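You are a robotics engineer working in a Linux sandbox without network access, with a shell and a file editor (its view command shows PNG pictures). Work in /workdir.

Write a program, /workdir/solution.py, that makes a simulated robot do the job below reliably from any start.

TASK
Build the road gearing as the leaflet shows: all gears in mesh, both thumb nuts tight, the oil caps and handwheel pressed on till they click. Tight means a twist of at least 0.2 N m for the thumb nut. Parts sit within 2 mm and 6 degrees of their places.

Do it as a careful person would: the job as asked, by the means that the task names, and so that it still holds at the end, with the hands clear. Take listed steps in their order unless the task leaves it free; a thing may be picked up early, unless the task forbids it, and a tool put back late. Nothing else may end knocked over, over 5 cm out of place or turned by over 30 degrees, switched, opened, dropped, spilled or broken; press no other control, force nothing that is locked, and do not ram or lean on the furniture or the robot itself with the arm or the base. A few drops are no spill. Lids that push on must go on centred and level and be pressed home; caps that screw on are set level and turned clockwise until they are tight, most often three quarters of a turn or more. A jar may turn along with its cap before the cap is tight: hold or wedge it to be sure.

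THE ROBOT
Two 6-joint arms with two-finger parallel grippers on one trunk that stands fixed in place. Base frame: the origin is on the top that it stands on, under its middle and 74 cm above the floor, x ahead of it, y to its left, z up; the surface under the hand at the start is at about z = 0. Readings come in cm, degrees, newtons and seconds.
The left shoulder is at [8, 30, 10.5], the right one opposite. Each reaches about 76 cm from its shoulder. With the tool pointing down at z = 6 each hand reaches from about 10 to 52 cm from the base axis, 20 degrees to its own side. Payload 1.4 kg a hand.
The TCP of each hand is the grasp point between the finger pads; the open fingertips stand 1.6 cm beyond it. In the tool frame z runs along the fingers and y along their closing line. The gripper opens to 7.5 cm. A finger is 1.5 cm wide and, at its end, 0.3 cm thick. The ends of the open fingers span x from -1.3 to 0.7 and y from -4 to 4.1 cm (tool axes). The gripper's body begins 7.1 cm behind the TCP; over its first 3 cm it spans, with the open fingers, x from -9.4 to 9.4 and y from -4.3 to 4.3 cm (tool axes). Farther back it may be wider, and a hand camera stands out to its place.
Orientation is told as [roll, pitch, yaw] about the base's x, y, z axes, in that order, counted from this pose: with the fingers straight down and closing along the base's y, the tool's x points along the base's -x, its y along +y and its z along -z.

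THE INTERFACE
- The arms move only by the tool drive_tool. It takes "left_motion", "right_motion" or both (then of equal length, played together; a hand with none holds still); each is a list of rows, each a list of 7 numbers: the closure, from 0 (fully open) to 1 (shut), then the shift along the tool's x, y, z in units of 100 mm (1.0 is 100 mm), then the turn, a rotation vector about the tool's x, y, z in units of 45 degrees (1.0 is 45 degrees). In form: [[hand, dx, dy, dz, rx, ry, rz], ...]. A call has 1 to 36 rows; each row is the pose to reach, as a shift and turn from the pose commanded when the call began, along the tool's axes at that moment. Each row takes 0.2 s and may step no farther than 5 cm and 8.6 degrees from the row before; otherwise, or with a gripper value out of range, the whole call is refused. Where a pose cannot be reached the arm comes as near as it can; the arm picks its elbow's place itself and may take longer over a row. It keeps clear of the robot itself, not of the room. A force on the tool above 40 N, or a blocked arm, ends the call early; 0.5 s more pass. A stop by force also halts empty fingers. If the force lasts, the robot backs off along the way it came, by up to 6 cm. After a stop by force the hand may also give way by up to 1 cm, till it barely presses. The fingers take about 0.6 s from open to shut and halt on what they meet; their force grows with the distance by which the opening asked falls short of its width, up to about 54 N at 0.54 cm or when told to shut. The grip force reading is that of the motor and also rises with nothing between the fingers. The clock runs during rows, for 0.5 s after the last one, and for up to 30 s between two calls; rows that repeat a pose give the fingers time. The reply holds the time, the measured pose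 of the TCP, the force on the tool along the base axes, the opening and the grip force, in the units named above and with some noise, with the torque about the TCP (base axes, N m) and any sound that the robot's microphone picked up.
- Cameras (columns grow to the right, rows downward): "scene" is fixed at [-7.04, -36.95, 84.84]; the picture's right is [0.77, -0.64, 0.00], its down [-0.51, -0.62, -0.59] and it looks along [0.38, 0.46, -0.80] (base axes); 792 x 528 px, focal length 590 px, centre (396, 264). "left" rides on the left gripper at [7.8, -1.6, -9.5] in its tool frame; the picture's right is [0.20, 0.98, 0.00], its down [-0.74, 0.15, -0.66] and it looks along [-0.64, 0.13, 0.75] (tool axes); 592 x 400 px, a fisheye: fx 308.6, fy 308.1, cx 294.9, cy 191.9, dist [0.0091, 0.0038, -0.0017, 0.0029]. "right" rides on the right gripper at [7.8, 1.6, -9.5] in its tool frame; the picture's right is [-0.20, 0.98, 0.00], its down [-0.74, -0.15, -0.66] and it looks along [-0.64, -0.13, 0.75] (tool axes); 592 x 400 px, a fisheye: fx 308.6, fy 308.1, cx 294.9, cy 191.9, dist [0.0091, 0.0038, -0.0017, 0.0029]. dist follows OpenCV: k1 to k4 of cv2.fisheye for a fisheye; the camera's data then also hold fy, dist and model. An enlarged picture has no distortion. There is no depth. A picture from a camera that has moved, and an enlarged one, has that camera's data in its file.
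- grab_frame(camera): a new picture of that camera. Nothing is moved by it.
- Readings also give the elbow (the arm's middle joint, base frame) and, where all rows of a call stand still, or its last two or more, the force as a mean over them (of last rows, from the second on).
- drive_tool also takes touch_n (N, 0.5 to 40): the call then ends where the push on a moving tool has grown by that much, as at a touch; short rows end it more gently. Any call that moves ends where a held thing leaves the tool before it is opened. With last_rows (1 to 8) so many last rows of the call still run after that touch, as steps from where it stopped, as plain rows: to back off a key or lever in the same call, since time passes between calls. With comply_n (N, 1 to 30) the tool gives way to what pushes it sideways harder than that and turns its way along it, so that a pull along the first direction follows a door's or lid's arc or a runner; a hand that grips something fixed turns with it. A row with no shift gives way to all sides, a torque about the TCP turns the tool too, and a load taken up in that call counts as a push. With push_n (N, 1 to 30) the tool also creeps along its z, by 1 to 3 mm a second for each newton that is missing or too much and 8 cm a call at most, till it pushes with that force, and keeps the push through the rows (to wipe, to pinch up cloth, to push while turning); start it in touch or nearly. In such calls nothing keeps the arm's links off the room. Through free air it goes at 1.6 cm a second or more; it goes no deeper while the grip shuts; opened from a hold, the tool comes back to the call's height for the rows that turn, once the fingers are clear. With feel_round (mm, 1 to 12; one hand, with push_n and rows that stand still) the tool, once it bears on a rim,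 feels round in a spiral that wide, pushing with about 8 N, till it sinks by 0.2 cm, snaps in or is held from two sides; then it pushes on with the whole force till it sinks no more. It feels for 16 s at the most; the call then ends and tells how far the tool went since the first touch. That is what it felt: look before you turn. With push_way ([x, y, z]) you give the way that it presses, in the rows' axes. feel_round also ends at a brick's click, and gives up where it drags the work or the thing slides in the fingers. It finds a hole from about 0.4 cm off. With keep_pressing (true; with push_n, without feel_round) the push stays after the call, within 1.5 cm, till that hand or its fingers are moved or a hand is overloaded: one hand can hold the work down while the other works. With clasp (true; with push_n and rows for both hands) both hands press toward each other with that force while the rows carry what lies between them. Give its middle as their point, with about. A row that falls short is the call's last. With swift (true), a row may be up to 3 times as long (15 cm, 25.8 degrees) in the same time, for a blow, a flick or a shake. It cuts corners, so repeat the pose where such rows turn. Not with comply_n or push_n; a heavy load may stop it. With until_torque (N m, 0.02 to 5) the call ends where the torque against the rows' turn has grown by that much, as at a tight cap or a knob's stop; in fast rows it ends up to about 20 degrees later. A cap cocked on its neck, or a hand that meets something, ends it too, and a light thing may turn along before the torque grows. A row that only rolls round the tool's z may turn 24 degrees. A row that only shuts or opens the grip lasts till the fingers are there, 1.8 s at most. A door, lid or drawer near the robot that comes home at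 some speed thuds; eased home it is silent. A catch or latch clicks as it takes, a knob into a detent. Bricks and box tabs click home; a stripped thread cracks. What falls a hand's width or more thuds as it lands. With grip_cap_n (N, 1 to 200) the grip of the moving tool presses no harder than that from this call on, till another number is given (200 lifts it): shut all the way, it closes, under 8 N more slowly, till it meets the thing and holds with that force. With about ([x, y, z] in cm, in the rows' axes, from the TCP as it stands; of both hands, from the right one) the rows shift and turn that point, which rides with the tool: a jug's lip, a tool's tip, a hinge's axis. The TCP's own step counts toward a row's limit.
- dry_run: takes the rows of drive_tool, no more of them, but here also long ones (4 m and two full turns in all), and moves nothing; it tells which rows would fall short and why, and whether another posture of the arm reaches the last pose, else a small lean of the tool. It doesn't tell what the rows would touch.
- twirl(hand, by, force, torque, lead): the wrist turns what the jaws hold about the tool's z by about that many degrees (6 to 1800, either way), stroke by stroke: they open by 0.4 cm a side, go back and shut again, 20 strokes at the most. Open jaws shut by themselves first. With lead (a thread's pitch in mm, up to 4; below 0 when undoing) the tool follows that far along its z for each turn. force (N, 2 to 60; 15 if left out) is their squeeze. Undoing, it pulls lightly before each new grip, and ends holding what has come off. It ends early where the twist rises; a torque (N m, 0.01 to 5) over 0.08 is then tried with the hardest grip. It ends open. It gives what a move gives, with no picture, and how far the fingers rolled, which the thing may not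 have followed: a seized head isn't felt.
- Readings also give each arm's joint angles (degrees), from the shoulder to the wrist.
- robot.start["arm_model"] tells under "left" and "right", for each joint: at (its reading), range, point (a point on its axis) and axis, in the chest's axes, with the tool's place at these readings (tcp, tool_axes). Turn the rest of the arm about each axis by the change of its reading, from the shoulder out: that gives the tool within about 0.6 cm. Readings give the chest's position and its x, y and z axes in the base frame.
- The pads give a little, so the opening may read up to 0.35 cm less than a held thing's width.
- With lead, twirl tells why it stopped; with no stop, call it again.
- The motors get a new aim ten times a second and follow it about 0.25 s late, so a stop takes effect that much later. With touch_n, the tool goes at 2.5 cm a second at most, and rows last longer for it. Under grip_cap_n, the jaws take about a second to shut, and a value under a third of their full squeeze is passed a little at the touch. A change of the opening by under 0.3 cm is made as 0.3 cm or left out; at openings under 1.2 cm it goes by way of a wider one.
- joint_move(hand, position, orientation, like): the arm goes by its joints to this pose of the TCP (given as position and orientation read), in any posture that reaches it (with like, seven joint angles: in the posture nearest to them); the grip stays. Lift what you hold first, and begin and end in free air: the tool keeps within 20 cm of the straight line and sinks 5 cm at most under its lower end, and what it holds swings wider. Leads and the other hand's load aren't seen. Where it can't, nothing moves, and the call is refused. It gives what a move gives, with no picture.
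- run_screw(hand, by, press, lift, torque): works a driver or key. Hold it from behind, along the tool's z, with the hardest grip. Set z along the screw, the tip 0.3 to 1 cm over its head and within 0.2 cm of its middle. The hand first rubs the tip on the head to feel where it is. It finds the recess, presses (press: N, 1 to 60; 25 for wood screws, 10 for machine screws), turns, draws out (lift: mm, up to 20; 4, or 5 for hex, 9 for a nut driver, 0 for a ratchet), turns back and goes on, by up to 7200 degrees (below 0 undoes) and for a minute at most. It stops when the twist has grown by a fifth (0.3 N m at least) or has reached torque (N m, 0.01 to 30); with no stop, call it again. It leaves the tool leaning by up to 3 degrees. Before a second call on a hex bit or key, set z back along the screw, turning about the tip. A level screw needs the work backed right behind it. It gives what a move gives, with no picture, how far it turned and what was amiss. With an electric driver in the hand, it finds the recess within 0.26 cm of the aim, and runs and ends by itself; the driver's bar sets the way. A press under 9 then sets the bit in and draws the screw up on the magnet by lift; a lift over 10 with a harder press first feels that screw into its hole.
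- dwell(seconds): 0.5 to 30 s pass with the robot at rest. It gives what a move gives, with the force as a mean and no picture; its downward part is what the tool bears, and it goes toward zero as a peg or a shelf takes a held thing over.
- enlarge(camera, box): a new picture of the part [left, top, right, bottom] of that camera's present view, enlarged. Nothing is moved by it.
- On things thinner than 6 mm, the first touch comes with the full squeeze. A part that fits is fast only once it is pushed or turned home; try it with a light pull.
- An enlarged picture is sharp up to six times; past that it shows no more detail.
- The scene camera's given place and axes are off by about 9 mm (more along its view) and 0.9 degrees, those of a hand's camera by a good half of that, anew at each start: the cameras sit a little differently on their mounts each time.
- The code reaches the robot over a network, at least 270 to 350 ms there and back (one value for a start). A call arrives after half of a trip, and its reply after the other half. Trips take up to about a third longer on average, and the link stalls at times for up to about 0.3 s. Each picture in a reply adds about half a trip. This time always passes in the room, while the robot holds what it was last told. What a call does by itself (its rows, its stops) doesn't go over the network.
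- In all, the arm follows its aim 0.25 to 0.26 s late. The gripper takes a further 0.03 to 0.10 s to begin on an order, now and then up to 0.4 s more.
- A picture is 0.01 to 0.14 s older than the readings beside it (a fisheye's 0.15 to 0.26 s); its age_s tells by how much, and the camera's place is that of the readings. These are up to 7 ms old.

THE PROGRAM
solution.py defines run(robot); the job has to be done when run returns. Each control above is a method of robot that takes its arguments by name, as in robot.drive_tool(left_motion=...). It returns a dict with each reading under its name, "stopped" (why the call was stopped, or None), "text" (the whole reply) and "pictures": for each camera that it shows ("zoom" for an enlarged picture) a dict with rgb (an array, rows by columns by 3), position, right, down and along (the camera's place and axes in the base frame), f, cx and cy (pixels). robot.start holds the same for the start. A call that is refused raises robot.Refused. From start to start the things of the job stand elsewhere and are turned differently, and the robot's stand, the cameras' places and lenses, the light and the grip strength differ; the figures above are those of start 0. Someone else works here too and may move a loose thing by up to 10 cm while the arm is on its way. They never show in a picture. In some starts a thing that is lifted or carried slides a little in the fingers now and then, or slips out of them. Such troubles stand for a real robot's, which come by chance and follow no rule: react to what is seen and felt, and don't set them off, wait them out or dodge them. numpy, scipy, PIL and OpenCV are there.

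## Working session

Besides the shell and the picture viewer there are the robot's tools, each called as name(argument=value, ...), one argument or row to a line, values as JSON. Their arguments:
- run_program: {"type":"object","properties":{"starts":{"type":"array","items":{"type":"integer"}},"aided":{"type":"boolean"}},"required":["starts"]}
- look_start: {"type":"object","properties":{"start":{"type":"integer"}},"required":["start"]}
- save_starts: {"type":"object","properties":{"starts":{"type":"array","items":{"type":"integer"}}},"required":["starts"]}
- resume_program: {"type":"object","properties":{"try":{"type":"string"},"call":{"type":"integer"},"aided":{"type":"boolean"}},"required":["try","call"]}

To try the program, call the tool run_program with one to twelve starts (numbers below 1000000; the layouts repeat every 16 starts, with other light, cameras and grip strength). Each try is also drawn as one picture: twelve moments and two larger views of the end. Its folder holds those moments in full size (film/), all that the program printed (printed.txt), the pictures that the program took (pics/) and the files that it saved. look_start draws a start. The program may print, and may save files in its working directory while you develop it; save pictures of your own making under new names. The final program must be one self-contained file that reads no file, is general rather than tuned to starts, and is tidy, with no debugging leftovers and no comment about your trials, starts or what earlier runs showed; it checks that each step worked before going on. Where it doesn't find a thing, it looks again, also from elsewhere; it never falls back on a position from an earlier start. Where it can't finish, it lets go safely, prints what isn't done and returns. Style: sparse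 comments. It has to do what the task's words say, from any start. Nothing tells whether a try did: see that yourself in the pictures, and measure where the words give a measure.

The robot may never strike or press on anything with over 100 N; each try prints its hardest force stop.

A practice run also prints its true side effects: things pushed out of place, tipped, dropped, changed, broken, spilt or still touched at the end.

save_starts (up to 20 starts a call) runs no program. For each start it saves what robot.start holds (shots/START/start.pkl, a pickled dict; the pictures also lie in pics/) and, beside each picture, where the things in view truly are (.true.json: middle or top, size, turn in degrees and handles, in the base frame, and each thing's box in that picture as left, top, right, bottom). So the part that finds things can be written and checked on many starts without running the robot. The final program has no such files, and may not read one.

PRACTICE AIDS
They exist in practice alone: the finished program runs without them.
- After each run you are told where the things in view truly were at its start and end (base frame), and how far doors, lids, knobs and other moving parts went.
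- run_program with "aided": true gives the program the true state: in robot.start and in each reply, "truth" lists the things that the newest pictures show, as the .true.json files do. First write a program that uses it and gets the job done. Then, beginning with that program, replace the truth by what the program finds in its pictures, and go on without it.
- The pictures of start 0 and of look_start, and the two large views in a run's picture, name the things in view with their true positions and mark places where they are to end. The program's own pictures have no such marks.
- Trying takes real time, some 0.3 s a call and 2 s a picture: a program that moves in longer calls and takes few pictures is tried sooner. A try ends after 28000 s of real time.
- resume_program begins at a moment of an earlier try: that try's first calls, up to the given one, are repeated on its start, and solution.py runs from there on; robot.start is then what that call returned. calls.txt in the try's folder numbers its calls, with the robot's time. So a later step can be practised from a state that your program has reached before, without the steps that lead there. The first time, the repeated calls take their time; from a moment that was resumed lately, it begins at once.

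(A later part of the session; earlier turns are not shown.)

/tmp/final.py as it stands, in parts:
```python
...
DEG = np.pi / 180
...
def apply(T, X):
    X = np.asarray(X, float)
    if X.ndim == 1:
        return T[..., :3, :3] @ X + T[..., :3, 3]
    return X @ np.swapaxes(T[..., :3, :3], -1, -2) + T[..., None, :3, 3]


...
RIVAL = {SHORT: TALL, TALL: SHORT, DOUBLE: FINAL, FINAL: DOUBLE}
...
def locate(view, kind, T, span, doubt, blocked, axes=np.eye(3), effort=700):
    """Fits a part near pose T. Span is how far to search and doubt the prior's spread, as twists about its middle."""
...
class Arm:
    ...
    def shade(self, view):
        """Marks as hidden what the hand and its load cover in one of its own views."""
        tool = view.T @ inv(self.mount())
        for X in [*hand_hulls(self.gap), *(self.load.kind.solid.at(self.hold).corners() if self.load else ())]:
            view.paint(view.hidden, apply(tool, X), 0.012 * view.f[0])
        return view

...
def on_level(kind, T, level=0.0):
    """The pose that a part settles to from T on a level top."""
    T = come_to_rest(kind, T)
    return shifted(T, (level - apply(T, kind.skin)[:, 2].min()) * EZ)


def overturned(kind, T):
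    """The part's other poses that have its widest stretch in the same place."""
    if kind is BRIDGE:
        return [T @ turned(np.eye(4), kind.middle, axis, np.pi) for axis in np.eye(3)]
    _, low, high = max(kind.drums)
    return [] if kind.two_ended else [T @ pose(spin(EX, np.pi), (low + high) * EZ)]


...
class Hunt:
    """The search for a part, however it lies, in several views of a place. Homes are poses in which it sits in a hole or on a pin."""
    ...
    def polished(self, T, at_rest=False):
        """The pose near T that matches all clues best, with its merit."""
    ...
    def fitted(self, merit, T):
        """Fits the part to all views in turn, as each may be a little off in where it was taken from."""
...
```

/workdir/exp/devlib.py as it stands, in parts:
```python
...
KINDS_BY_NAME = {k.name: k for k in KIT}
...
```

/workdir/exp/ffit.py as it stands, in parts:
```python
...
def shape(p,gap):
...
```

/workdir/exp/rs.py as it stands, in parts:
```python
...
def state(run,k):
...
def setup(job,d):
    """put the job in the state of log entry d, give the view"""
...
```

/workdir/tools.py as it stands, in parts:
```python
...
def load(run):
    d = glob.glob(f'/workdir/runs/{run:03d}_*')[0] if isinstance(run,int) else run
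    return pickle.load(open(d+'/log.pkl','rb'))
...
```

```bash
cd /workdir; f() { grep -v '^  bed\|^  bridge\|^  sight\|guess\|sight$\|found None\|hunt$' | sed 's/ \[.advance.*//; s/; the commanded.*//' | cut -c1-140; }; for s in 2 4; do echo "== $s"; sed -n '/^DROP double/,/^GOT double/p' runs/040_start$s/log.txt | f | grep -v '^EXAM\|^RESC\|spot\|near' | head -30; done; echo == 15;  sed -n '/^DROP double/,/^GOT double/p' runs/040_start15/log.txt | f | head -16; cat src/59_stray.py
```

```text
== 2
DROP double gear 0.0 [14.34, -47.84, 5.8] 144.69
   TRUTH [([17.0, -49.0, 1.8], 140), ([5.2, 38.6, 1.6], 0)]
CHECKPOINT 6 call 208 t 443.9 real 389
   #104 explore
RELAY double gear 3.04 right cost 1.32 from [17.07, -49.17, 1.85] to None slant [48.21] t 458.6
   #115 look
  look [0.49] [0.0, -0.47, -0.23]
  descent [0.46, -0.14, 0.58] F [-0.2, 0.1, 0.4]
  gap 1.76 of 0.9 force 0.0 [-0.2, 0.1, 0.4]
TROUBLE the fingers missed the double gear 
   #116 explore
RELAY double gear 3.04 right cost 5.96 from [15.77, -48.77, 1.58] to None slant [65.37] t 510.3
   #128 look
  look [0.67] [0.27, -0.16, -0.3]
  descent [0.17, -0.02, 0.46] F [-2.2, -0.2, 3.7]
  gap 0.0 of 0.9 force 10.0 [0.1, -0.5, -1.1]
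TROUBLE the fingers missed the double gear 
   #129 explore
RELAY double gear 3.04 right cost 5.06 from [15.55, -48.8, 1.85] to None slant [44.51] t 566.1
   #140 look
  look [0.46] [0.06, -0.11, -0.09]
  descent [0.0, -0.08, 0.0] F [-0.1, 0.1, 0.3]
  gap 0.79 of 0.9 force 29.0 [-0.3, 1.0, -3.0]
   #141 hold
  hold 0.25 foot [-0.93, -0.12, 0.73] turn [-0.28, -26.91, -1.43]
PASS double gear right at [14.12, -13.29, 11.34] axis [-0.25, 0.68, 0.69] grasps 23 t 599.6
  gap 1.94 of 2 0.79
   #146 hold
  hold 0.59 foot [0.08, 0.01, 0.11] turn [0.02, -0.14, -0.35]
   #147 hold
== 4
DROP double gear 0.0 [1.43, 26.67, 6.13] 138.37
   TRUTH [([-13.7, 17.0, 1.6], 0), ([1.9, 28.8, 1.8], 140)]
CHECKPOINT 6 call 196 t 438.0 real 377
   #102 explore
RELAY double gear 3.04 right cost 1.32 from [1.55, 28.89, 1.84] to None slant [48.21] t 465.0
   #113 look
  look [0.51] [0.28, 0.42, 0.11]
  descent [0.05, 0.25, 1.0] F [-0.4, 0.5, 0.2]
  gap 1.78 of 0.9 force 0.2 [-0.4, 0.5, 0.2]
TROUBLE the fingers missed the double gear 
   #114 explore
RELAY double gear 3.04 right cost 1.32 from [1.78, 29.78, 1.85] to None slant [48.21] t 525.9
   #127 look
  look [0.51] [0.27, 0.44, 0.08]
  descent [-0.01, -0.12, -0.14] F [0.5, -0.3, 0.9]
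  gap 0.78 of 0.9 force 37.8 [1.2, 1.4, -0.4]
   #128 hold
  hold 0.53 foot [-0.02, 0.07, 0.2] turn [-0.88, 9.2, 0.46]
PASS double gear right at [0.87, -5.2, 15.62] axis [0.17, 0.84, 0.52] grasps 24 t 561.6
  gap 1.95 of 2 0.78
   #133 hold
  hold 0.6 foot [-0.03, 0.02, -0.09] turn [-0.25, 0.23, -0.59]
   #134 hold
  hold 0.65 foot [-0.08, 0.05, 0.1] turn [-0.37, -0.13, 0.31]
  lower [0.04, 0.04, -0.25] F [0.0, 0.2, 0.3] M [0.0, 0.06, 0.0]
MOUNT double gear 3.04 left cost 0.19 from [5.04, 26.04, 1.58] to [0.0, 3.04, 3.6] slant [6.0, 6.0] t 619.3
   #135 look
  look [0.69, 0.54] [0.08, -0.23, -0.29]
  descent [0.03, -0.01, -0.02] F [-0.3, 0.3, 0.2]
  gap 1.94 of 2 force 27.7 [0.4, -0.4, 1.7]
== 15
DROP double gear 0.0 [21.19, -39.07, 6.87] 131.26
   TRUTH [([-23.0, 11.5, 1.6], 0), ([22.9, -39.2, 1.8], 140)]
CHECKPOINT 6 call 248 t 543.2 real 466
   #167 explore
EXAMINE double gear [23.0, -40.0, 0.45] found 1.23 [22.84, -39.35, 1.85] tilt 141.0 True
RESCUE 0.0 double gear opening 1.8 width 0.9
RELAY double gear 3.04 right cost 1.32 from [22.84, -39.35, 1.85] to None slant [48.21] t 558.6
  aslant 0.29 3.31
   #178 look
  look [0.28] [-0.38, -0.2, -0.05]
TROUBLE the double gear is not where it was 
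   #179 explore
EXAMINE double gear [22.84, -39.35, 0.45] found 1.08 [22.75, -39.5, 1.85] tilt 141.0 True
RESCUE 0.0 double gear opening 1.8 width 0.9
RELAY double gear 3.04 right cost 1.32 from [22.75, -39.5, 1.85] to None slant [48.21] t 599.9
  aslant 0.31 3.24
# ---------------------------------------------------------------- parts in any posture

def all_postures(kind, n=220):
    """Poses round the origin with the part's axis pointing every way."""
    k = np.arange(n // 2 + 1 if kind.two_ended else n + 1)
    return pose(spin(EZ, 2.4 * k) @ spin(EY, np.arccos(1 - 2 * k / n))) @ pose(p=-kind.middle)


@functools.cache
def resting_tilts(kind):
    """The tilts of its axis at which a part can rest on a level top."""
    if kind is BRIDGE:
        return np.array([0, 90, 180]) * DEG
    r, low, high = np.array(kind.drums).T
    weight, tilts = r ** 2 * (high - low), np.arange(-1, 182) * DEG
    rim = np.concatenate([kind.outline, np.stack([r, low], 1), np.stack([r, high], 1)]) - [0, weight @ (low + high) / 2 / weight.sum()]
    height = (np.outer(np.abs(np.sin(tilts)), rim[:, 0]) - np.outer(np.cos(tilts), rim[:, 1])).max(1)
    return np.array([tilts[k] for k in range(1, 182) if height[k] <= height[max(k - 8, 0):k + 9].min()])


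def unrest(kind, T):
    """How far a part's tilt is beyond the nearest one at which it can rest."""
    off = np.arccos(T[..., 2, 2].clip(-1, 1))[..., None] - resting_tilts(kind)
    return np.take_along_axis(off, np.abs(off).argmin(-1)[..., None], -1)[..., 0]


def may_topple(kind, T):
    """Whether a part that is let go at T may end in another posture."""
    perched = apply(T, kind.skin)[:, 2].min() > 0.2 or kind in (NUT, WHEEL) and lies(kind, T)
    return abs(unrest(kind, T)) > 3 * DEG or perched and kind is not BRIDGE


def come_to_rest(kind, T):
    """The pose tipped about the part's middle to the nearest tilt at which it can rest."""
    def tip(axis, angle):
        level = spin(EZ, heading(R[..., axis]))
        return level @ spin(EY, angle) @ np.swapaxes(level, -1, -2) @ R
    R = T[..., :3, :3]
    if kind is BRIDGE:
        R = tip(1, np.arcsin(R[..., 2, 1].clip(-1, 1)))
    return pose(tip(2, -unrest(kind, R)), apply(T, kind.middle)) @ pose(p=-kind.middle)


def on_level(kind, T, level=0.0):
    """The pose that a part settles to from T on a level top."""
    T = come_to_rest(kind, T)
    return shifted(T, (level - apply(T, kind.skin)[:, 2].min()) * EZ)


def overturned(kind, T):
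    """The part's other poses that have its widest stretch in the same place."""
    if kind is BRIDGE:
        return [T @ turned(np.eye(4), kind.middle, axis, np.pi) for axis in np.eye(3)]
    _, low, high = max(kind.drums)
    return [] if kind.two_ended else [T @ pose(spin(EX, np.pi), (low + high) * EZ)]


def distinct(kind, scored, apart, angle, n):
    """The best n of some (score, pose) pairs that differ in place or posture."""
    kept = []
    for score, T in sorted(scored, key=lambda s: -s[0]):
        if len(kept) < n and all(norm(apply(T - S, kind.middle)) > apart or angle_between(T[:3, 2], S[:3, 2]) > angle for _, S in kept):
            kept.append((score, T))
    return kept


class Clue:
    """What one view tells of where a part of some kind is."""

    def __init__(self, bench, view, kind, target, reach):
        self.view, self.kind, self.blocked = view, kind, bench.blocker(view)
        self.chart = chart = bench.chart(view, target, reach + kind.extent + 3, 0.1)
        colour = np.max([chart.shows[c] * (0.4 if c == 'bright' else 1) for c in kind.colours], 0)
        alike = sum((p.kind.solid.at(p.T) for p in bench.parts if set(p.kind.colours) & set(kind.colours)), bench.marks)
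        colour = np.where(chart.stamp(alike, 0.2), 0.5 * colour, colour)
        self.colour = np.float32(np.where(view.shows(view.project(chart.P)), colour, 0.3))
        self.usual = {k: np.mean([len(outline_of(k, view)(T).X) for T in shifted(all_postures(kind, 8), target)]) + 1 for k in (kind, kind.blurred)}

    def colour_at(self, X, blur=0.0):
        return self.view.sample(self.chart.behind(X), cv2.GaussianBlur(self.colour, (0, 0), blur / self.chart.step) if blur else self.colour)

    def merits(self, kind, poses, blur, blocked=None):
        """For each of some similar poses: the edges that it explains, and how much more of the part's colour lies inside it than round it."""
        T = poses[len(poses) // 2]
        c = outline_of(kind, self.view, blocked)(T)
        if len(c.X) < 8:
            return np.zeros(len(poses))
        some = np.argsort(scatter(len(c.X))[:, 0])[:60 if len(poses) > 1 else None]
        X, D = c.X[some], c.D[some]
        edges = edge_scores(self.view, poses, Contour(X, D), blur * self.view.scale(T[:3, 3]))
        ray = unit(X - apply(inv(T), self.view.T[:3, 3]))
        beside = X + np.array([-1, 1])[:, None, None] * max(1.5 * blur, 0.2) * unit(np.cross(D, ray))
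        covered = (kind.solid.distance(beside[:, :, None] + np.linspace(-2, 2, 17)[:, None] * kind.radius * ray[:, None], 0.1) < 0.05).any(2)
        weight = np.where(covered, 1 / max(covered.sum(), 1), -1 / max((~covered).sum(), 1))
        return (edges - 0.15) * (len(c.X) / self.usual[kind]) ** 0.7 + 0.6 * self.colour_at(apply(poses, beside.reshape(-1, 3))) @ weight.ravel()


class Hunt:
    """The search for a part, however it lies, in several views of a place. Homes are poses in which it sits in a hole or on a pin."""

    def __init__(self, bench, views, kind, target, reach, homes=()):
        self.kind, self.target, self.reach, self.ground = kind, target, reach, bench.ground()
        self.homes = [T for T in homes if np.abs(T[:2, 3] - target[:2]).max() < reach
                      and all(p.kind is not kind or norm(p.centre - apply(T, kind.middle)) > 1 for p in bench.parts)]
        self.others = [p.centre for p in bench.parts if p.kind is kind or max(p.kind.extent, kind.extent) < 2]
        self.clues = [Clue(bench, view, kind, target, reach) for view in views]

    def oddness(self, poses):
        """How unlikely poses are, as the part would sink into the ground, float over it or topple."""
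        X = apply(poses, self.kind.skin[1:])
        gaps = self.ground.distance(X, 2.0)
        propped = ((gaps < 0.45) & (X[..., 2] - X[..., 2].min(-1, keepdims=True) > gaps + 0.5)).any(-1)
        toppling = np.where(propped, 0.3, 1) * np.minimum(np.abs(unrest(self.kind, poses)) / (20 * DEG), 1)
        rare = np.abs(poses[..., 2, 2]) > 0.5 if self.kind is CAP else (poses[..., 2, 2] < -0.5) & bool(self.kind.wheels)
        centres = apply(poses, self.kind.middle)
        taken = np.any([self.ground.distance(centres) < -0.3] + [norm(centres - P) < 0.95 for P in self.others], 0)
        odd = np.maximum(np.abs(gaps.min(-1) - 0.1) - 0.45, 0) + 0.15 * toppling + 0.08 * rare + taken
        return np.min([odd] + [np.maximum(norm(apply(poses - T, self.kind.skin)).mean(-1) - 0.5, 0) for T in self.homes], 0)

    def rough_poses(self):
        """Poses within reach of the target in which the part rests on the ground and matches all clues."""
        kind, target, step = self.kind, self.target, float(np.clip(self.kind.extent / 8, 0.22, 0.36))
        across, up = np.arange(-self.reach - kind.extent - 1, self.reach + kind.extent + 1, step), np.arange(-5, 18, step)
        P = grid(target[0] + across, target[1] + across, up)
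        gap, strides = self.ground.distance(P, kind.extent + 1), [len(across) * len(up), len(up), 1]
        centres = np.flatnonzero((gap < kind.extent + 0.4) & (P[:, 2] > 0.2) & (P[:, 2] < 13) & (np.abs(P - target)[:, :2].max(1) < self.reach))
        colour = sum(clue.colour_at(P[centres], 0.5 * kind.radius) for clue in self.clues)
        centres, found = centres[np.argsort(9 * (gap[centres] < -0.7) - colour)[:4000]], []
        for T in all_postures(kind):
            least = gap[centres[:, None] + np.round(apply(T, kind.skin[1:]) / step).astype(int) @ strides].min(1)
            poses = shifted(T, P[centres[(least > -0.5) & (least < 0.6)][:400]])
            if len(poses) > 1:
                merits = np.mean([clue.merits(kind.blurred, poses, 0.8 * step) for clue in self.clues], 0) - 0.2 * abs(unrest(kind, T))
                found += [(merits[k], poses[k]) for k in np.argsort(-merits)[:2]]
        return [T for _, T in distinct(kind, found, 0.8, 25 * DEG, 24)]

    def rough_bars(self):
        """Poses of the bridge all round the line that is greenest in all clues."""
        def poses(lines):
            return pose(spin(EZ, lines[..., 3]) @ spin(EX, lines[..., 4]), lines[..., :3])
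        along, span = np.linspace(-13.3, 13.3, 20)[:, None] * EY, np.array([9, 9, 5.5, np.pi / 2, 0.6])
        lines = np.array([[*self.target[:2], 5.5, 0, 0]])
        for count, blur in ((20000, 1.2), (500, 0.8), (500, 0.6), (500, 0.5)):
            lines = (lines[:, None] + scatter(count)[:, :5] * span).reshape(-1, 5)
            X = apply(poses(lines), along)
            green = sum(clue.colour_at(X, blur).mean(1) for clue in self.clues) - np.maximum(-X[..., 2].min(1), 0)
            lines, span = lines[np.argsort(-green)[:12]], blur * np.array([1.5, 1.5, 1.5, 0.1, 0.12])
        return list(poses(lines[0]) @ (yaws(180, 360)[:, None] @ pose(spin(EY, around(12)))).reshape(-1, 4, 4) @ pose(p=-BRIDGE.middle))

    def polished(self, T, at_rest=False):
        """The pose near T that matches all clues best, with its merit."""
        kind = self.kind
        for size in (0.45, 0.3, 0.2, 0.13):
            d = scatter(201)[:, :6] * size * np.append([1, 1, 1], 1 / kind.levers)
            poses = T @ pose(p=kind.middle) @ twist(d) @ pose(p=-kind.middle)
            poses = come_to_rest(kind, poses) if at_rest else poses
            blur = max(0.5 * size, 0.2 * bool(kind.wheels))
            merits = np.mean([clue.merits(kind.blurred, poses, blur, clue.blocked) for clue in self.clues], 0) - self.oddness(poses)
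            T = poses[merits.argmax()]
        return merits.max(), T

    def fitted(self, merit, T):
        """Fits the part to all views in turn, as each may be a little off in where it was taken from."""
        doubt, merits = np.array([0.3, 0.3, 0.3, 0.15, 0.15, 0.15]), []
        for clue in self.clues * 2:
            fit = locate(clue.view, self.kind, T, [0.45, 0.45, 0.2, 0, 0, 0], doubt, clue.blocked, effort=600)
            T, doubt = fit.T, np.maximum(0.7 * doubt, [0.15, 0.15, 0.1, 0.05, 0.05, 0.05])
            merits.append(clue.merits(self.kind, T[None], 0.04, clue.blocked)[0] + (fit.support - 0.6) * (self.kind is BRIDGE))
        return np.mean(merits[len(self.clues):]) - self.oddness(T) + 0.5 * merit, T

    def findings(self, hints=()):
        """Poses with their merits, the best first; hints are poses to try besides."""
        kind, rough = self.kind, self.rough_bars() if self.kind is BRIDGE else self.rough_poses()
        found = distinct(kind, map(self.polished, rough + self.homes), 0.5, 20 * DEG, 6)
        found += [self.polished(T, True) for T in [T for T in rough if abs(T[2, 2]) < 0.25 and abs(unrest(kind, T)) < 15 * DEG][:3]]
        found += [self.polished(S) for _, T in found[:1 if kind is BRIDGE else 2] for S in overturned(kind, T)]
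        found += [(self.polished(T)[0], T) for T in hints]
        return sorted(itertools.starmap(self.fitted, found), key=lambda f: -f[0])

    def settled(self, T):
        """The pose made exact where the part is at home or rests on a level top. With it, whether it is."""
        kind = self.kind
        for home in self.homes:
            if np.abs(T[2, 2] * home[2, 2]) > 0.98 and norm(apply(T - home, kind.middle)) < 0.6:
                return home, True
        for level in (0.0, 1.2, 2.0, PLATE[2]):
            R = on_level(kind, T, level)
            borne = self.ground.distance(apply(R, kind.skin), 1.0).min() < 0.15
            if borne and norm(apply(R - T, kind.skin)).mean() < 0.3 + 0.25 * (level == 0) and abs(unrest(kind, T)) < 12 * DEG:
                return R, True
        return shifted(T, max(-apply(T, kind.skin)[:, 2].min(), 0) * EZ), False
```

```bash
cd /workdir; sed -n '/^def outline_of/,$p' src/45_parts.py; sed -n '/    def move/,$p' src/50_arm.py; for s in 2 4; do sed -n '/^DROP final/,$p' runs/040_start$s/log.txt | grep -v '^  bed\|^  bridge\|^  sight\|guess\|sight$\|found None' | sed 's/ \[.advance.*//; s/; the commanded.*//' | cut -c1-130 | head -24; done
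```

```text
def outline_of(kind, view, blocked=None):
    """The function that gives a part's visible contour at a pose; blocked tells which world points hide it."""
    def contour(T):
        eye = apply(inv(T), view.T[:3, 3])
        X, D = kind.edges(eye, 9 / np.clip(view.scale(apply(T, kind.middle)), 30, 70))
        keep = view.inside(view.project(apply(T, X)), -0.25 * view.h) & (np.abs((unit(eye - X) * D).sum(1)) < 0.97)
        X, D = X[keep], D[keep]
        rays = X[:, None] + RAY_STEPS[:, None] * unit(eye - X)[:, None]
        keep = ~kind.contains(rays[:, :34]).any(1)
        if blocked and keep.any():
            keep[keep] = ~blocked(apply(T, rays[keep])).any(1)
        return Contour(X[keep], D[keep])
    return contour


def agreement(view, T, c):
    return float(edge_scores(view, T[None], c, 1.3)[0]) if len(c.X) > 5 else 0.0


def tooth_phase(view, T, kind, wheel, blocked):
    """The turn about the part's axis at which a tooth of that wheel points along its x, and how plainly it shows."""
    n, _, high = wheel
    eye, turns = apply(inv(T), view.T[:3, 3]), np.linspace(-1, 1, 25)[:-1] * np.pi / n
    X, D = tooth_edges(n, high if eye[2] > high else wheel[1])
    rays = X[:, None] + RAY_STEPS[:, None] * unit(eye - X)[:, None]
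    keep = ~kind.contains(rays[:, 2:34]).any(1) & ~blocked(apply(T, rays)).any(1)
    if keep.sum() < 10:
        return 0.0, 0.0
    sigma = 0.04 * view.scale(T[:3, 3])
    scores = edge_scores(view, T @ pose(spin(EZ, turns)), Contour(X[keep], D[keep]), sigma)
    return turns[scores.argmax()], scores.max() - np.median(scores)


def locate(view, kind, T, span, doubt, blocked, axes=np.eye(3), effort=700):
    """Fits a part near pose T. Span is how far to search and doubt the prior's spread, as twists about its middle."""
    frame, cov = pose(axes, apply(T, kind.middle)), np.diag(np.square(doubt))
    size, contour = view.scale(frame[:3, 3]), outline_of(kind, view, blocked)
    c = contour(T)
    if len(c.X) < 8:
        return Fit(T, cov, 0.0, 0)
    some = np.argsort(scatter(len(c.X))[:, 0])[:130]
    roll = np.pi / kind.wheels[0][0] if kind.wheels else 0.0
    found = search(view, T, frame, Contour(c.X[some], c.D[some]), span, effort * (3 if roll else 1), roll)
    if roll:
        T = pose(aligning(found[:3, 2], T[:3, 2]) @ found[:3, :3], T[:3, 3])
        cov = cov + np.pad(np.outer(axes.T @ T[:3, 2], axes.T @ T[:3, 2]), (3, 0))
    reaches = np.maximum(np.array([0.11, 0.07, 0.04]) * size, [3, 2, 1.5])

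    def fit_from(start, reaches, prior=T):
        fit = refine(view, start, frame, cov, contour, reaches, prior)
        fit.score = agreement(view, fit.T, contour(fit.T))
        return fit

    def best():
        return max(fits, key=lambda fit: fit.score + fit.support)
    fits = [fit_from(found, reaches)]
    if kind is BRIDGE:
        # Its long edges, which weigh most, fit as well wherever it is along them.
        for steps in ((0, 0.35, 0.7, 1.1, 1.6, -0.35, -0.7, -1.1, -1.6), (0, 0.25, -0.25), (0,)):
            fits += [fit_from(S, [5, 3, 2, 1.5], S) for S in best().T @ pose(p=np.outer(steps, EY))]
    elif size > 45 and fits[0].support < 0.75 and not roll:
        # Close by, chamfers show as twin edges, of which the fit may have taken the wrong ones.
        fits += [fit_from(T, reaches)] + [fit_from(shifted(fits[0].T, view.T[:3, :3] @ d), reaches[[1, 2, 2]]) for d in 0.1 * ring(around(6))]
    return best()


    def move(self, *stops, pace=1.5, **options):
        """Goes in straight lines through true poses."""
        return self.trace(line([self.T, *stops]), pace, **options)

    def lift(self, by):
        """Goes straight up, as far as the joints allow."""
        poses = shifted(self.T, np.linspace(0, by, 24)[:, None] * EZ)
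        poses = poses[np.cumprod(self.slack(self.inverse(poses @ inv(self.fix))) > 0) > 0]
        if len(poses) > 1:
            self.trace(poses, 1.0, learn=0)

    def sink(self, T, pace, **options):
        """Goes plumb down to T, without righting what it is off to the side."""
        return self.trace(line([shifted(T, max((self.T - T)[2, 3], 0.1) * EZ), T]), pace, **options)

    def approach(self, T, points, within=0.06, tries=3):
        """Comes down on T till points of the tool are where they belong, with the joints lagging as they will farther down."""
        for _ in range(tries):
            stopped = self.move(shifted(T, 0.6 * EZ), learn=0) or self.sink(T, 0.5, learn=0.75)
            if stopped:
                self.shunned.append(self.inverse(T))
                raise Trouble(f'the {self.name} arm was stopped: {stopped}')
            if np.max(norm((apply(self.T, points) - apply(T, points)) * [1, 1, 0.3])) < within:
                break

    def lean(self, q, point, forces):
        """Aims beyond the joint readings q, so that a point of the tool pushes down with these forces in turn."""
        return self.drive([self.root @ joints_to_pose(q + self.strain(q, point, -f * EZ)) for f in forces])

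    def grip(self, opening, squeeze=None):
        self.opening, self.squeeze = float(np.clip(opening, 0, FULL_GAP)), squeeze or self.squeeze
        return self.drive([self.command] * 2)


def joint_path(stops, step=1.5 * DEG):
    path = [np.array(stops[:1])]
    for a, b in zip(stops, stops[1:]):
        path.append(np.linspace(a, b, int(np.abs(b - a).max() / step) + 2)[1:])
    return np.concatenate(path)


def line(stops, step=0.4):
    poses = [stops[0]]
    for a, b in zip(stops, stops[1:]):
        d = untwist(inv(a) @ b)
        poses += list(a @ twist(np.linspace(0, d, int(max(norm(d[:3]), 12 * norm(d[3:])) / step) + 2)[1:]))
    return np.array(poses)


DROP final drive gear 0.0 [19.0, -43.35, 6.0] 139.82
   TRUTH [([19.5, -45.4, 1.1], 180)]
CHECKPOINT 8 call 354 t 750.2 real 695
   #157 explore
  found final drive gear [19.44, -45.97, 1.16] 0.73
   #163 hunt
   #164 hunt
   #165 hunt
EXAMINE final drive gear [19.44, -45.97, 1.16] found 0.93 [19.58, -45.68, 1.08] tilt 180.0 True
RESCUE 0.0 final drive gear opening 2.4 width 0.9
RELAY final drive gear -7.15 right cost 9.55 from [19.58, -45.68, 1.08] to None slant [66.49] t 765.3
   #166 look
  look [0.67] [0.14, -0.53, -0.48]
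  descent [0.19, -0.03, 0.88] F [-1.6, 0.5, 4.5]
  gap 2.38 of 0.9 force 0.1 [-1.6, 0.5, 4.5]
TROUBLE the fingers missed the final drive gear 
   #167 explore
   #173 hunt
   #174 hunt
   #175 hunt
EXAMINE final drive gear [19.72, -46.21, 0.45] found 0.9 [19.97, -45.78, 1.08] tilt 180.0 True
RESCUE 0.0 final drive gear opening 2.4 width 0.9
RELAY final drive gear -7.15 right cost 9.49 from [19.97, -45.78, 1.08] to None slant [63.88] t 813.8
   #176 look
DROP final drive gear 0.0 [26.02, -31.69, 5.46] 144.66
   TRUTH [([28.7, -30.8, 1.1], 180)]
CHECKPOINT 8 call 325 t 725.2 real 636
   #144 explore
  found final drive gear [28.92, -30.82, 1.26] 0.78
   #150 hunt
   #151 hunt
   #152 hunt
EXAMINE final drive gear [28.92, -30.82, 1.26] found 0.98 [28.71, -31.04, 1.08] tilt 0.0 True
MOUNT final drive gear -7.15 right cost 0.65 from [28.71, -31.04, 1.08] to [0.0, -7.15, 5.6] slant [18.0, 18.0] t 743.8
  aslant 0.35 0.81
   #153 look
  look [0.36] [0.14, 0.28, 0.35]
TROUBLE the final drive gear is not where it was 
   #154 explore
  found double gear [28.67, -31.07, 1.74] 0.81
   #160 hunt
   #161 hunt
   #162 hunt
EXAMINE final drive gear [5.0, 25.95, 1.58] found 1.25 [5.06, 25.68, 1.08] tilt 0.0 True
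MOUNT final drive gear -7.15 left cost 0.4 from [5.06, 25.68, 1.08] to [0.0, -7.15, 5.6] slant [12.0, 12.0] t 789.1
   #163 look
  look [0.51] [-0.01, 0.28, -0.29]
  descent [0.06, -0.01, -0.04] F [-0.5, -0.7, 1.2]
```

```bash
cd /workdir; cat exp/z2.py | head -30; ./py exp/z2.py 040_start15 "178 175 176 177" 1 4; cp v/a.png v/b.png; ./py exp/z2.py 040_start4 "150 151 152 153" 1 4; ./py - <<'EOF'
import cv2, numpy as np
a,b=cv2.imread('v/a.png'),cv2.imread('v/b.png'); w=max(a.shape[1],b.shape[1]); cv2.imwrite('v/a.png',np.vstack([np.pad(x,((0,0),(0,w-x.shape[1]),(0,0))) for x in (b,a)])); print(a.shape,b.shape)
EOF
sed -n 1,100p src/45_parts.py | grep -n 'DOUBLE\|FINAL' ; grep -n '^DOUBLE\|^FINAL' -A2 src/45_parts.py; sed -n '/^class Turned/,/^class Bridge/p' src/45_parts.py
```

```text
import sys
from dev import *
L=load('/workdir/runs/'+sys.argv[1]); ims=[]; z=float(sys.argv[3]) if len(sys.argv)>3 else 1.6
for i in map(int,sys.argv[2].split()):
    d=L[i]; v=view_of(d); k=z*592/v.w
    im=cv2.resize(np.clip(v.img,0,255).astype(np.uint8),None,fx=k,fy=k,interpolation=cv2.INTER_CUBIC)
    if d['fit'] is not None and d['kind']:
        T=d['fit']
        for u in v.project(apply(T,outline_of(KINDS_BY_NAME[d['kind']],v)(T).X)): cv2.circle(im,tuple(int(x*8) for x in (u+.5)*k-.5),8,(255,255,0),-1,cv2.LINE_AA,3)
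    ims.append(im)
h=max(i.shape[0] for i in ims); ims=[np.pad(i,((0,h-i.shape[0]),(0,0),(0,0))) for i in ims]
n=int(sys.argv[4]) if len(sys.argv)>4 else 2; ims+=[0*ims[0]]*(-len(ims)%n)
cv2.imwrite('v/a.png',np.vstack([np.hstack(ims[k:k+n]) for k in range(0,len(ims),n)])[...,::-1])
(592, 2368, 3) (592, 2368, 3)
150:DOUBLE = Turned('double gear', 'grey', bored([(3.2, 0), (3.2, 0.9), (1.2, 0.9), (1.2, 2), (1, 2), (1, 3.1), (0.95, 3.15)], 0.62), [2.88],
151-                [(28, 0, 0.9), (12, 0.9, 2)])
152:FINAL = Turned('final drive gear', 'grey', bored([(3.2, 0), (3.2, 0.9), (1.1, 0.9), (1.1, 2.1), (1.05, 2.15)], 0.62), [1.8], [(28, 0, 0.9)])
153-PILLAR = Turned('pillar', 'grey', tube(0.8, 5.2, 0.44), [4.0, 2.6], two_ended=True)
154-NUT = Turned('thumb nut', 'yellow bright', bored([(0.72, 0), (0.72, 0.55), (1.36, 0.55), (1.36, 1.44)], 0.44), [1.2])
class Turned:
    """A part that is round about its z axis, with its foot at z = 0. Wheels are (teeth, low, high)."""
    likely = 0.38

    def __init__(self, name, colours, outline, grips, wheels=(), two_ended=False):
        self.name, self.colours, self.outline, self.grips = name, colours.split(), np.array(outline, float), grips
        self.wheels, self.two_ended = wheels, two_ended
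        self.height = self.outline[:, 1].max()
        self.middle = self.height / 2 * EZ
        drums = [(max(a[0], b[0]), a[1], b[1]) for a, b in zip(outline, outline[1:]) if b[1] > a[1] + 0.2]
        drums += [((n + 2) * MODULE / 2, low, high) for n, low, high in wheels]
        self.drums = [(r, low if low > 0.2 else 0, high if high < self.height - 0.2 else self.height) for r, low, high in drums]
        self.solid = self.matt = Solid(drum(*d) for d in self.drums)
        self.radius = max(d[0] for d in self.drums)
        self.extent = np.hypot(self.radius, self.height / 2)
        self.levers = np.array([self.extent, self.extent, np.inf])
        self.skin = np.concatenate([np.zeros((1, 3))] + [r * ring(around(int(8 + 4 * r))) + z * EZ for r, low, high in self.drums
                                                         for z in np.linspace(low, high, int((high - low) / 1.2) + 2)])
        section = np.zeros((450, 220), np.uint8)
        whole = self.outline * 50 + [10, 10]
        cv2.fillPoly(section, [np.where(whole[:, :1] > 10, whole, whole * [0, 1]).round().astype(np.int32)], 1)
        self.section = cv2.erode(section, np.ones((5, 5), np.uint8)) > 0
        self.roots = [round(n * MODULE / 2 - 0.3, 2) for n, _, _ in wheels]
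        self.blurred = Turned(name, colours, [(r + 0.3 * (r in self.roots), z) for r, z in outline], grips) if wheels else self

    def width(self, z):
        return 2 * max(r for r, low, high in self.drums if low <= z <= high)

    def contains(self, X):
        r, z = norm(X[..., :2]), X[..., 2]
        inside = self.section[np.clip(z * 50 + 10.5, 0, 449).astype(int), np.clip(r * 50 + 10.5, 0, 219).astype(int)]
        for k, (n, low, high) in enumerate(self.wheels):
            rise = r - n * MODULE / 2
            half = np.interp(rise, *TOOTH.T, right=0) - 0.03 if k == 0 else 9.0 * (rise < MODULE)
            inside |= (z > low + 0.03) & (z < high - 0.03) & (rise > -0.4) & (r * np.abs(wrap(heading(X), 2 * np.pi / n)) < half)
        return inside

    def edges(self, eye, step):
        parts = [turned_edges(self.outline, eye, step, self.roots)]
        for n, low, high in self.wheels[:1]:
            near, back = (high - 0.03, low + 0.06) if eye[2] > low else (low + 0.03, high - 0.06)
            X, D = tooth_edges(n, back)
            parts += [tooth_edges(n, near), (X[::2], D[::2])]
        return map(np.concatenate, zip(*parts))


class Bridge:
```

View /workdir/v/a.png

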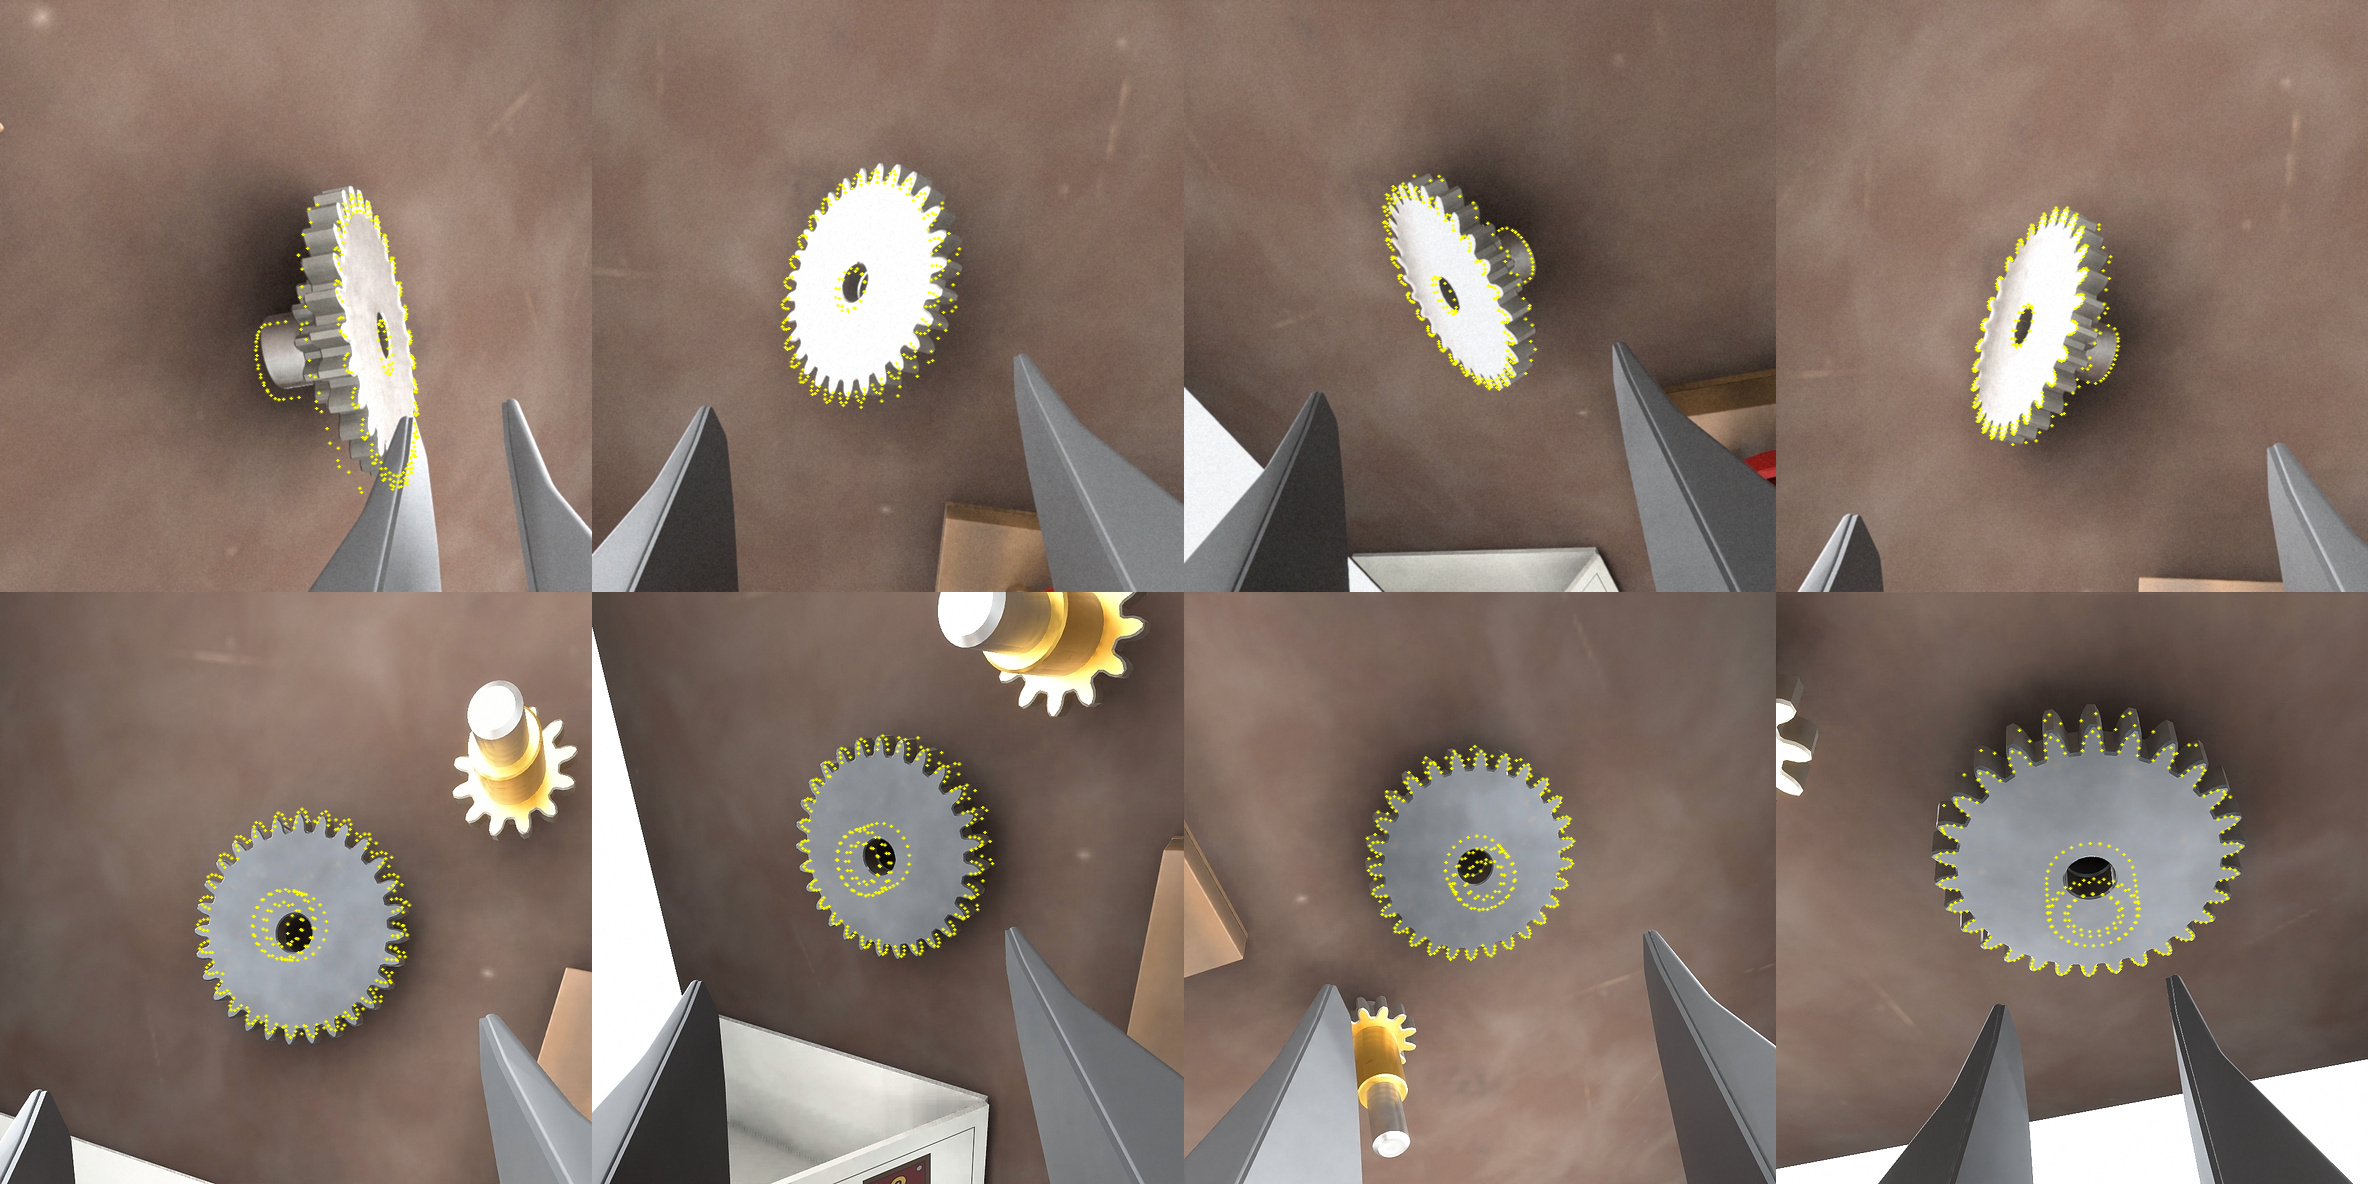

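```bash
cd /workdir; cat > exp/h1.py <<'EOF'
# re-run the logged hunts for gears
from rs import *
import sys, glob
def hunts(run):
    L = load('/workdir/runs/' + run); out = []; i = 0
    while i < len(L):
        if L[i]['tag'] == 'hunt':
            j = i
            while j < len(L) and L[j]['tag'] == 'hunt': j += 1
            if 'gear' in L[i]['kind']: out.append((i, L[i:j]))
            i = j
        else: i += 1
    return out
if __name__ == '__main__':
  for run in sys.argv[1:]:
    run, ids = run.split(':'); job = state(run, sorted(glob.glob(f'runs/{run}/state_*.pkl'))[0].split('_')[-1][:-4])
    for i, ds in hunts(run):
        if str(i) not in ids.split(','): continue
        views = [setup(job, d) for d in ds]; kind = KINDS_BY_NAME[ds[0]['kind']]; T0 = ds[0]['fit']
        for v in views: v.arm.shade(v)
        for k in (kind, RIVAL[kind]):
            hunt = Hunt(job, views, k, apply(T0, kind.middle), 5)
            T1 = T0 if T0[2, 2] < .9 and T0[2, 2] > -.9 else on_level(k, T0); other = on_level(k, overturned(k, T1)[0])
            for T in (T1, other):
                m, T = hunt.fitted(*hunt.polished(T))
                fits = [locate(c.view, k, T, [0.45, 0.45, 0.2, 0, 0, 0], [.15, .15, .1, .05, .05, .05], c.blocked, effort=600) for c in hunt.clues]
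                print(run, i, k.name[:6], 'tilt %3.0f' % (np.arccos(T[2, 2].clip(-1, 1)) / DEG), apply(T, k.middle), 'merit %.2f' % m, 'score %.2f' % np.mean([f.score for f in fits]), 'support %.2f' % np.mean([f.support for f in fits]))
EOF
for s in 2 4 5 15; do grep -B3 '^EXAMINE.*gear.*found' runs/040_start$s/log.txt | grep -A3 -m100 'hunt' | awk '/hunt/{if(!n)n=$1} /EXAMINE/{print n, $2, $(NF-6),$(NF-1); n=""}' | head -12 | tr '\n' ';'; echo; done; ./py exp/h1.py 040_start4:150,160 040_start2:163,173 040_start15:175
```

```text
#112 double 1.2 141.0;#125 double 1.13 180.0;#137 double 1.06 141.0;#163 final 0.93 180.0;#173 final 0.9 180.0;#183 final 1.23 0.0;#193 final 0.83 180.0;#203 final 0.91 180.0;#216 final 0.85 180.0;#226 final 0.89 180.0;#236 final 0.89 180.0;#246 final 0.9 180.0;
#110 double 1.14 141.0;#124 double 1.15 141.0;#150 final 0.98 0.0;#160 final 1.25 0.0;#170 final 0.99 0.0;#180 final 1.25 0.0;#190 final 1.03 0.0;#200 final 1.26 0.0;#210 final 1.04 0.0;#220 final 1.28 0.0;#230 final 1.06 0.0;#240 final 1.24 0.0;
#138 double 1.3 0.0;#157 double 0.99 141.0;#580 final 0.95 0.0;#595 final 0.98 0.0;#610 final 0.99 0.0;#626 final 0.96 0.0;#698 final 0.69 40.19;#715 final 0.69 139.8;#747 final 0.81 138.33;#757 final 0.85 140.57;#767 final 0.88 140.72;#779 final 0.86 139.94;
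#175 double 1.23 141.0;#188 double 1.08 141.0;#201 double 1.09 141.0;#214 double 1.09 141.0;#227 double 1.08 141.0;#240 double 1.09 141.0;#253 double 1.07 141.0;#266 double 1.1 141.0;#279 double 1.07 141.0;#292 double 1.07 141.0;#305 double 1.07 141.0;#318 double 1.06 141.0;
040_start4 150 final  tilt   1 [ 28.71 -31.04   1.61] merit 0.97 score 0.46 support 0.61
040_start4 150 final  tilt 179 [ 28.69 -31.05   0.36] merit 0.57 score 0.66 support 0.77
040_start4 150 double tilt   1 [ 28.71 -31.03   2.11] merit 0.95 score 0.48 support 0.62
040_start4 150 double tilt 179 [ 28.68 -31.05  -0.13] merit -0.47 score 0.66 support 0.77
040_start4 160 final  tilt   0 [ 5.06 25.68  0.92] merit 1.26 score 0.62 support 0.76
040_start4 160 final  tilt 180 [ 5.06 25.68 -0.33] merit -1.03 score 0.70 support 0.90
040_start4 160 double tilt   0 [ 5.06 25.68  1.42] merit 1.35 score 0.69 support 0.88
040_start4 160 double tilt 177 [ 4.95 25.81  1.46] merit 0.25 score 0.11 support 0.14
040_start2 163 final  tilt 179 [ 19.57 -45.68   0.82] merit 0.92 score 0.65 support 0.82
040_start2 163 final  tilt   1 [ 19.58 -45.66   2.07] merit 0.58 score 0.47 support 0.64
040_start2 163 double tilt 179 [ 19.57 -45.69   0.32] merit -0.01 score 0.65 support 0.82
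040_start2 163 double tilt   1 [ 19.58 -45.65   2.57] merit 0.55 score 0.48 support 0.65
040_start2 173 final  tilt 179 [ 19.97 -45.77   0.7 ] merit 0.88 score 0.62 support 0.78
040_start2 173 final  tilt   1 [ 19.98 -45.76   1.96] merit 0.64 score 0.44 support 0.61
040_start2 173 double tilt 179 [ 19.97 -45.78   0.2 ] merit -0.04 score 0.62 support 0.78
040_start2 173 double tilt   1 [ 19.98 -45.75   2.45] merit 0.63 score 0.45 support 0.62
040_start15 175 double tilt 140 [ 22.84 -39.35   1.77] merit 1.20 score 0.63 support 0.70
040_start15 175 double tilt   2 [ 24.13 -39.81   1.42] merit 0.29 score 0.06 support 0.26
040_start15 175 final  tilt 140 [ 23.15 -39.4    2.16] merit 0.92 score 0.61 support 0.70
040_start15 175 final  tilt   4 [ 24.68 -40.06   2.26] merit -0.07 score 0.06 support 0.25
```

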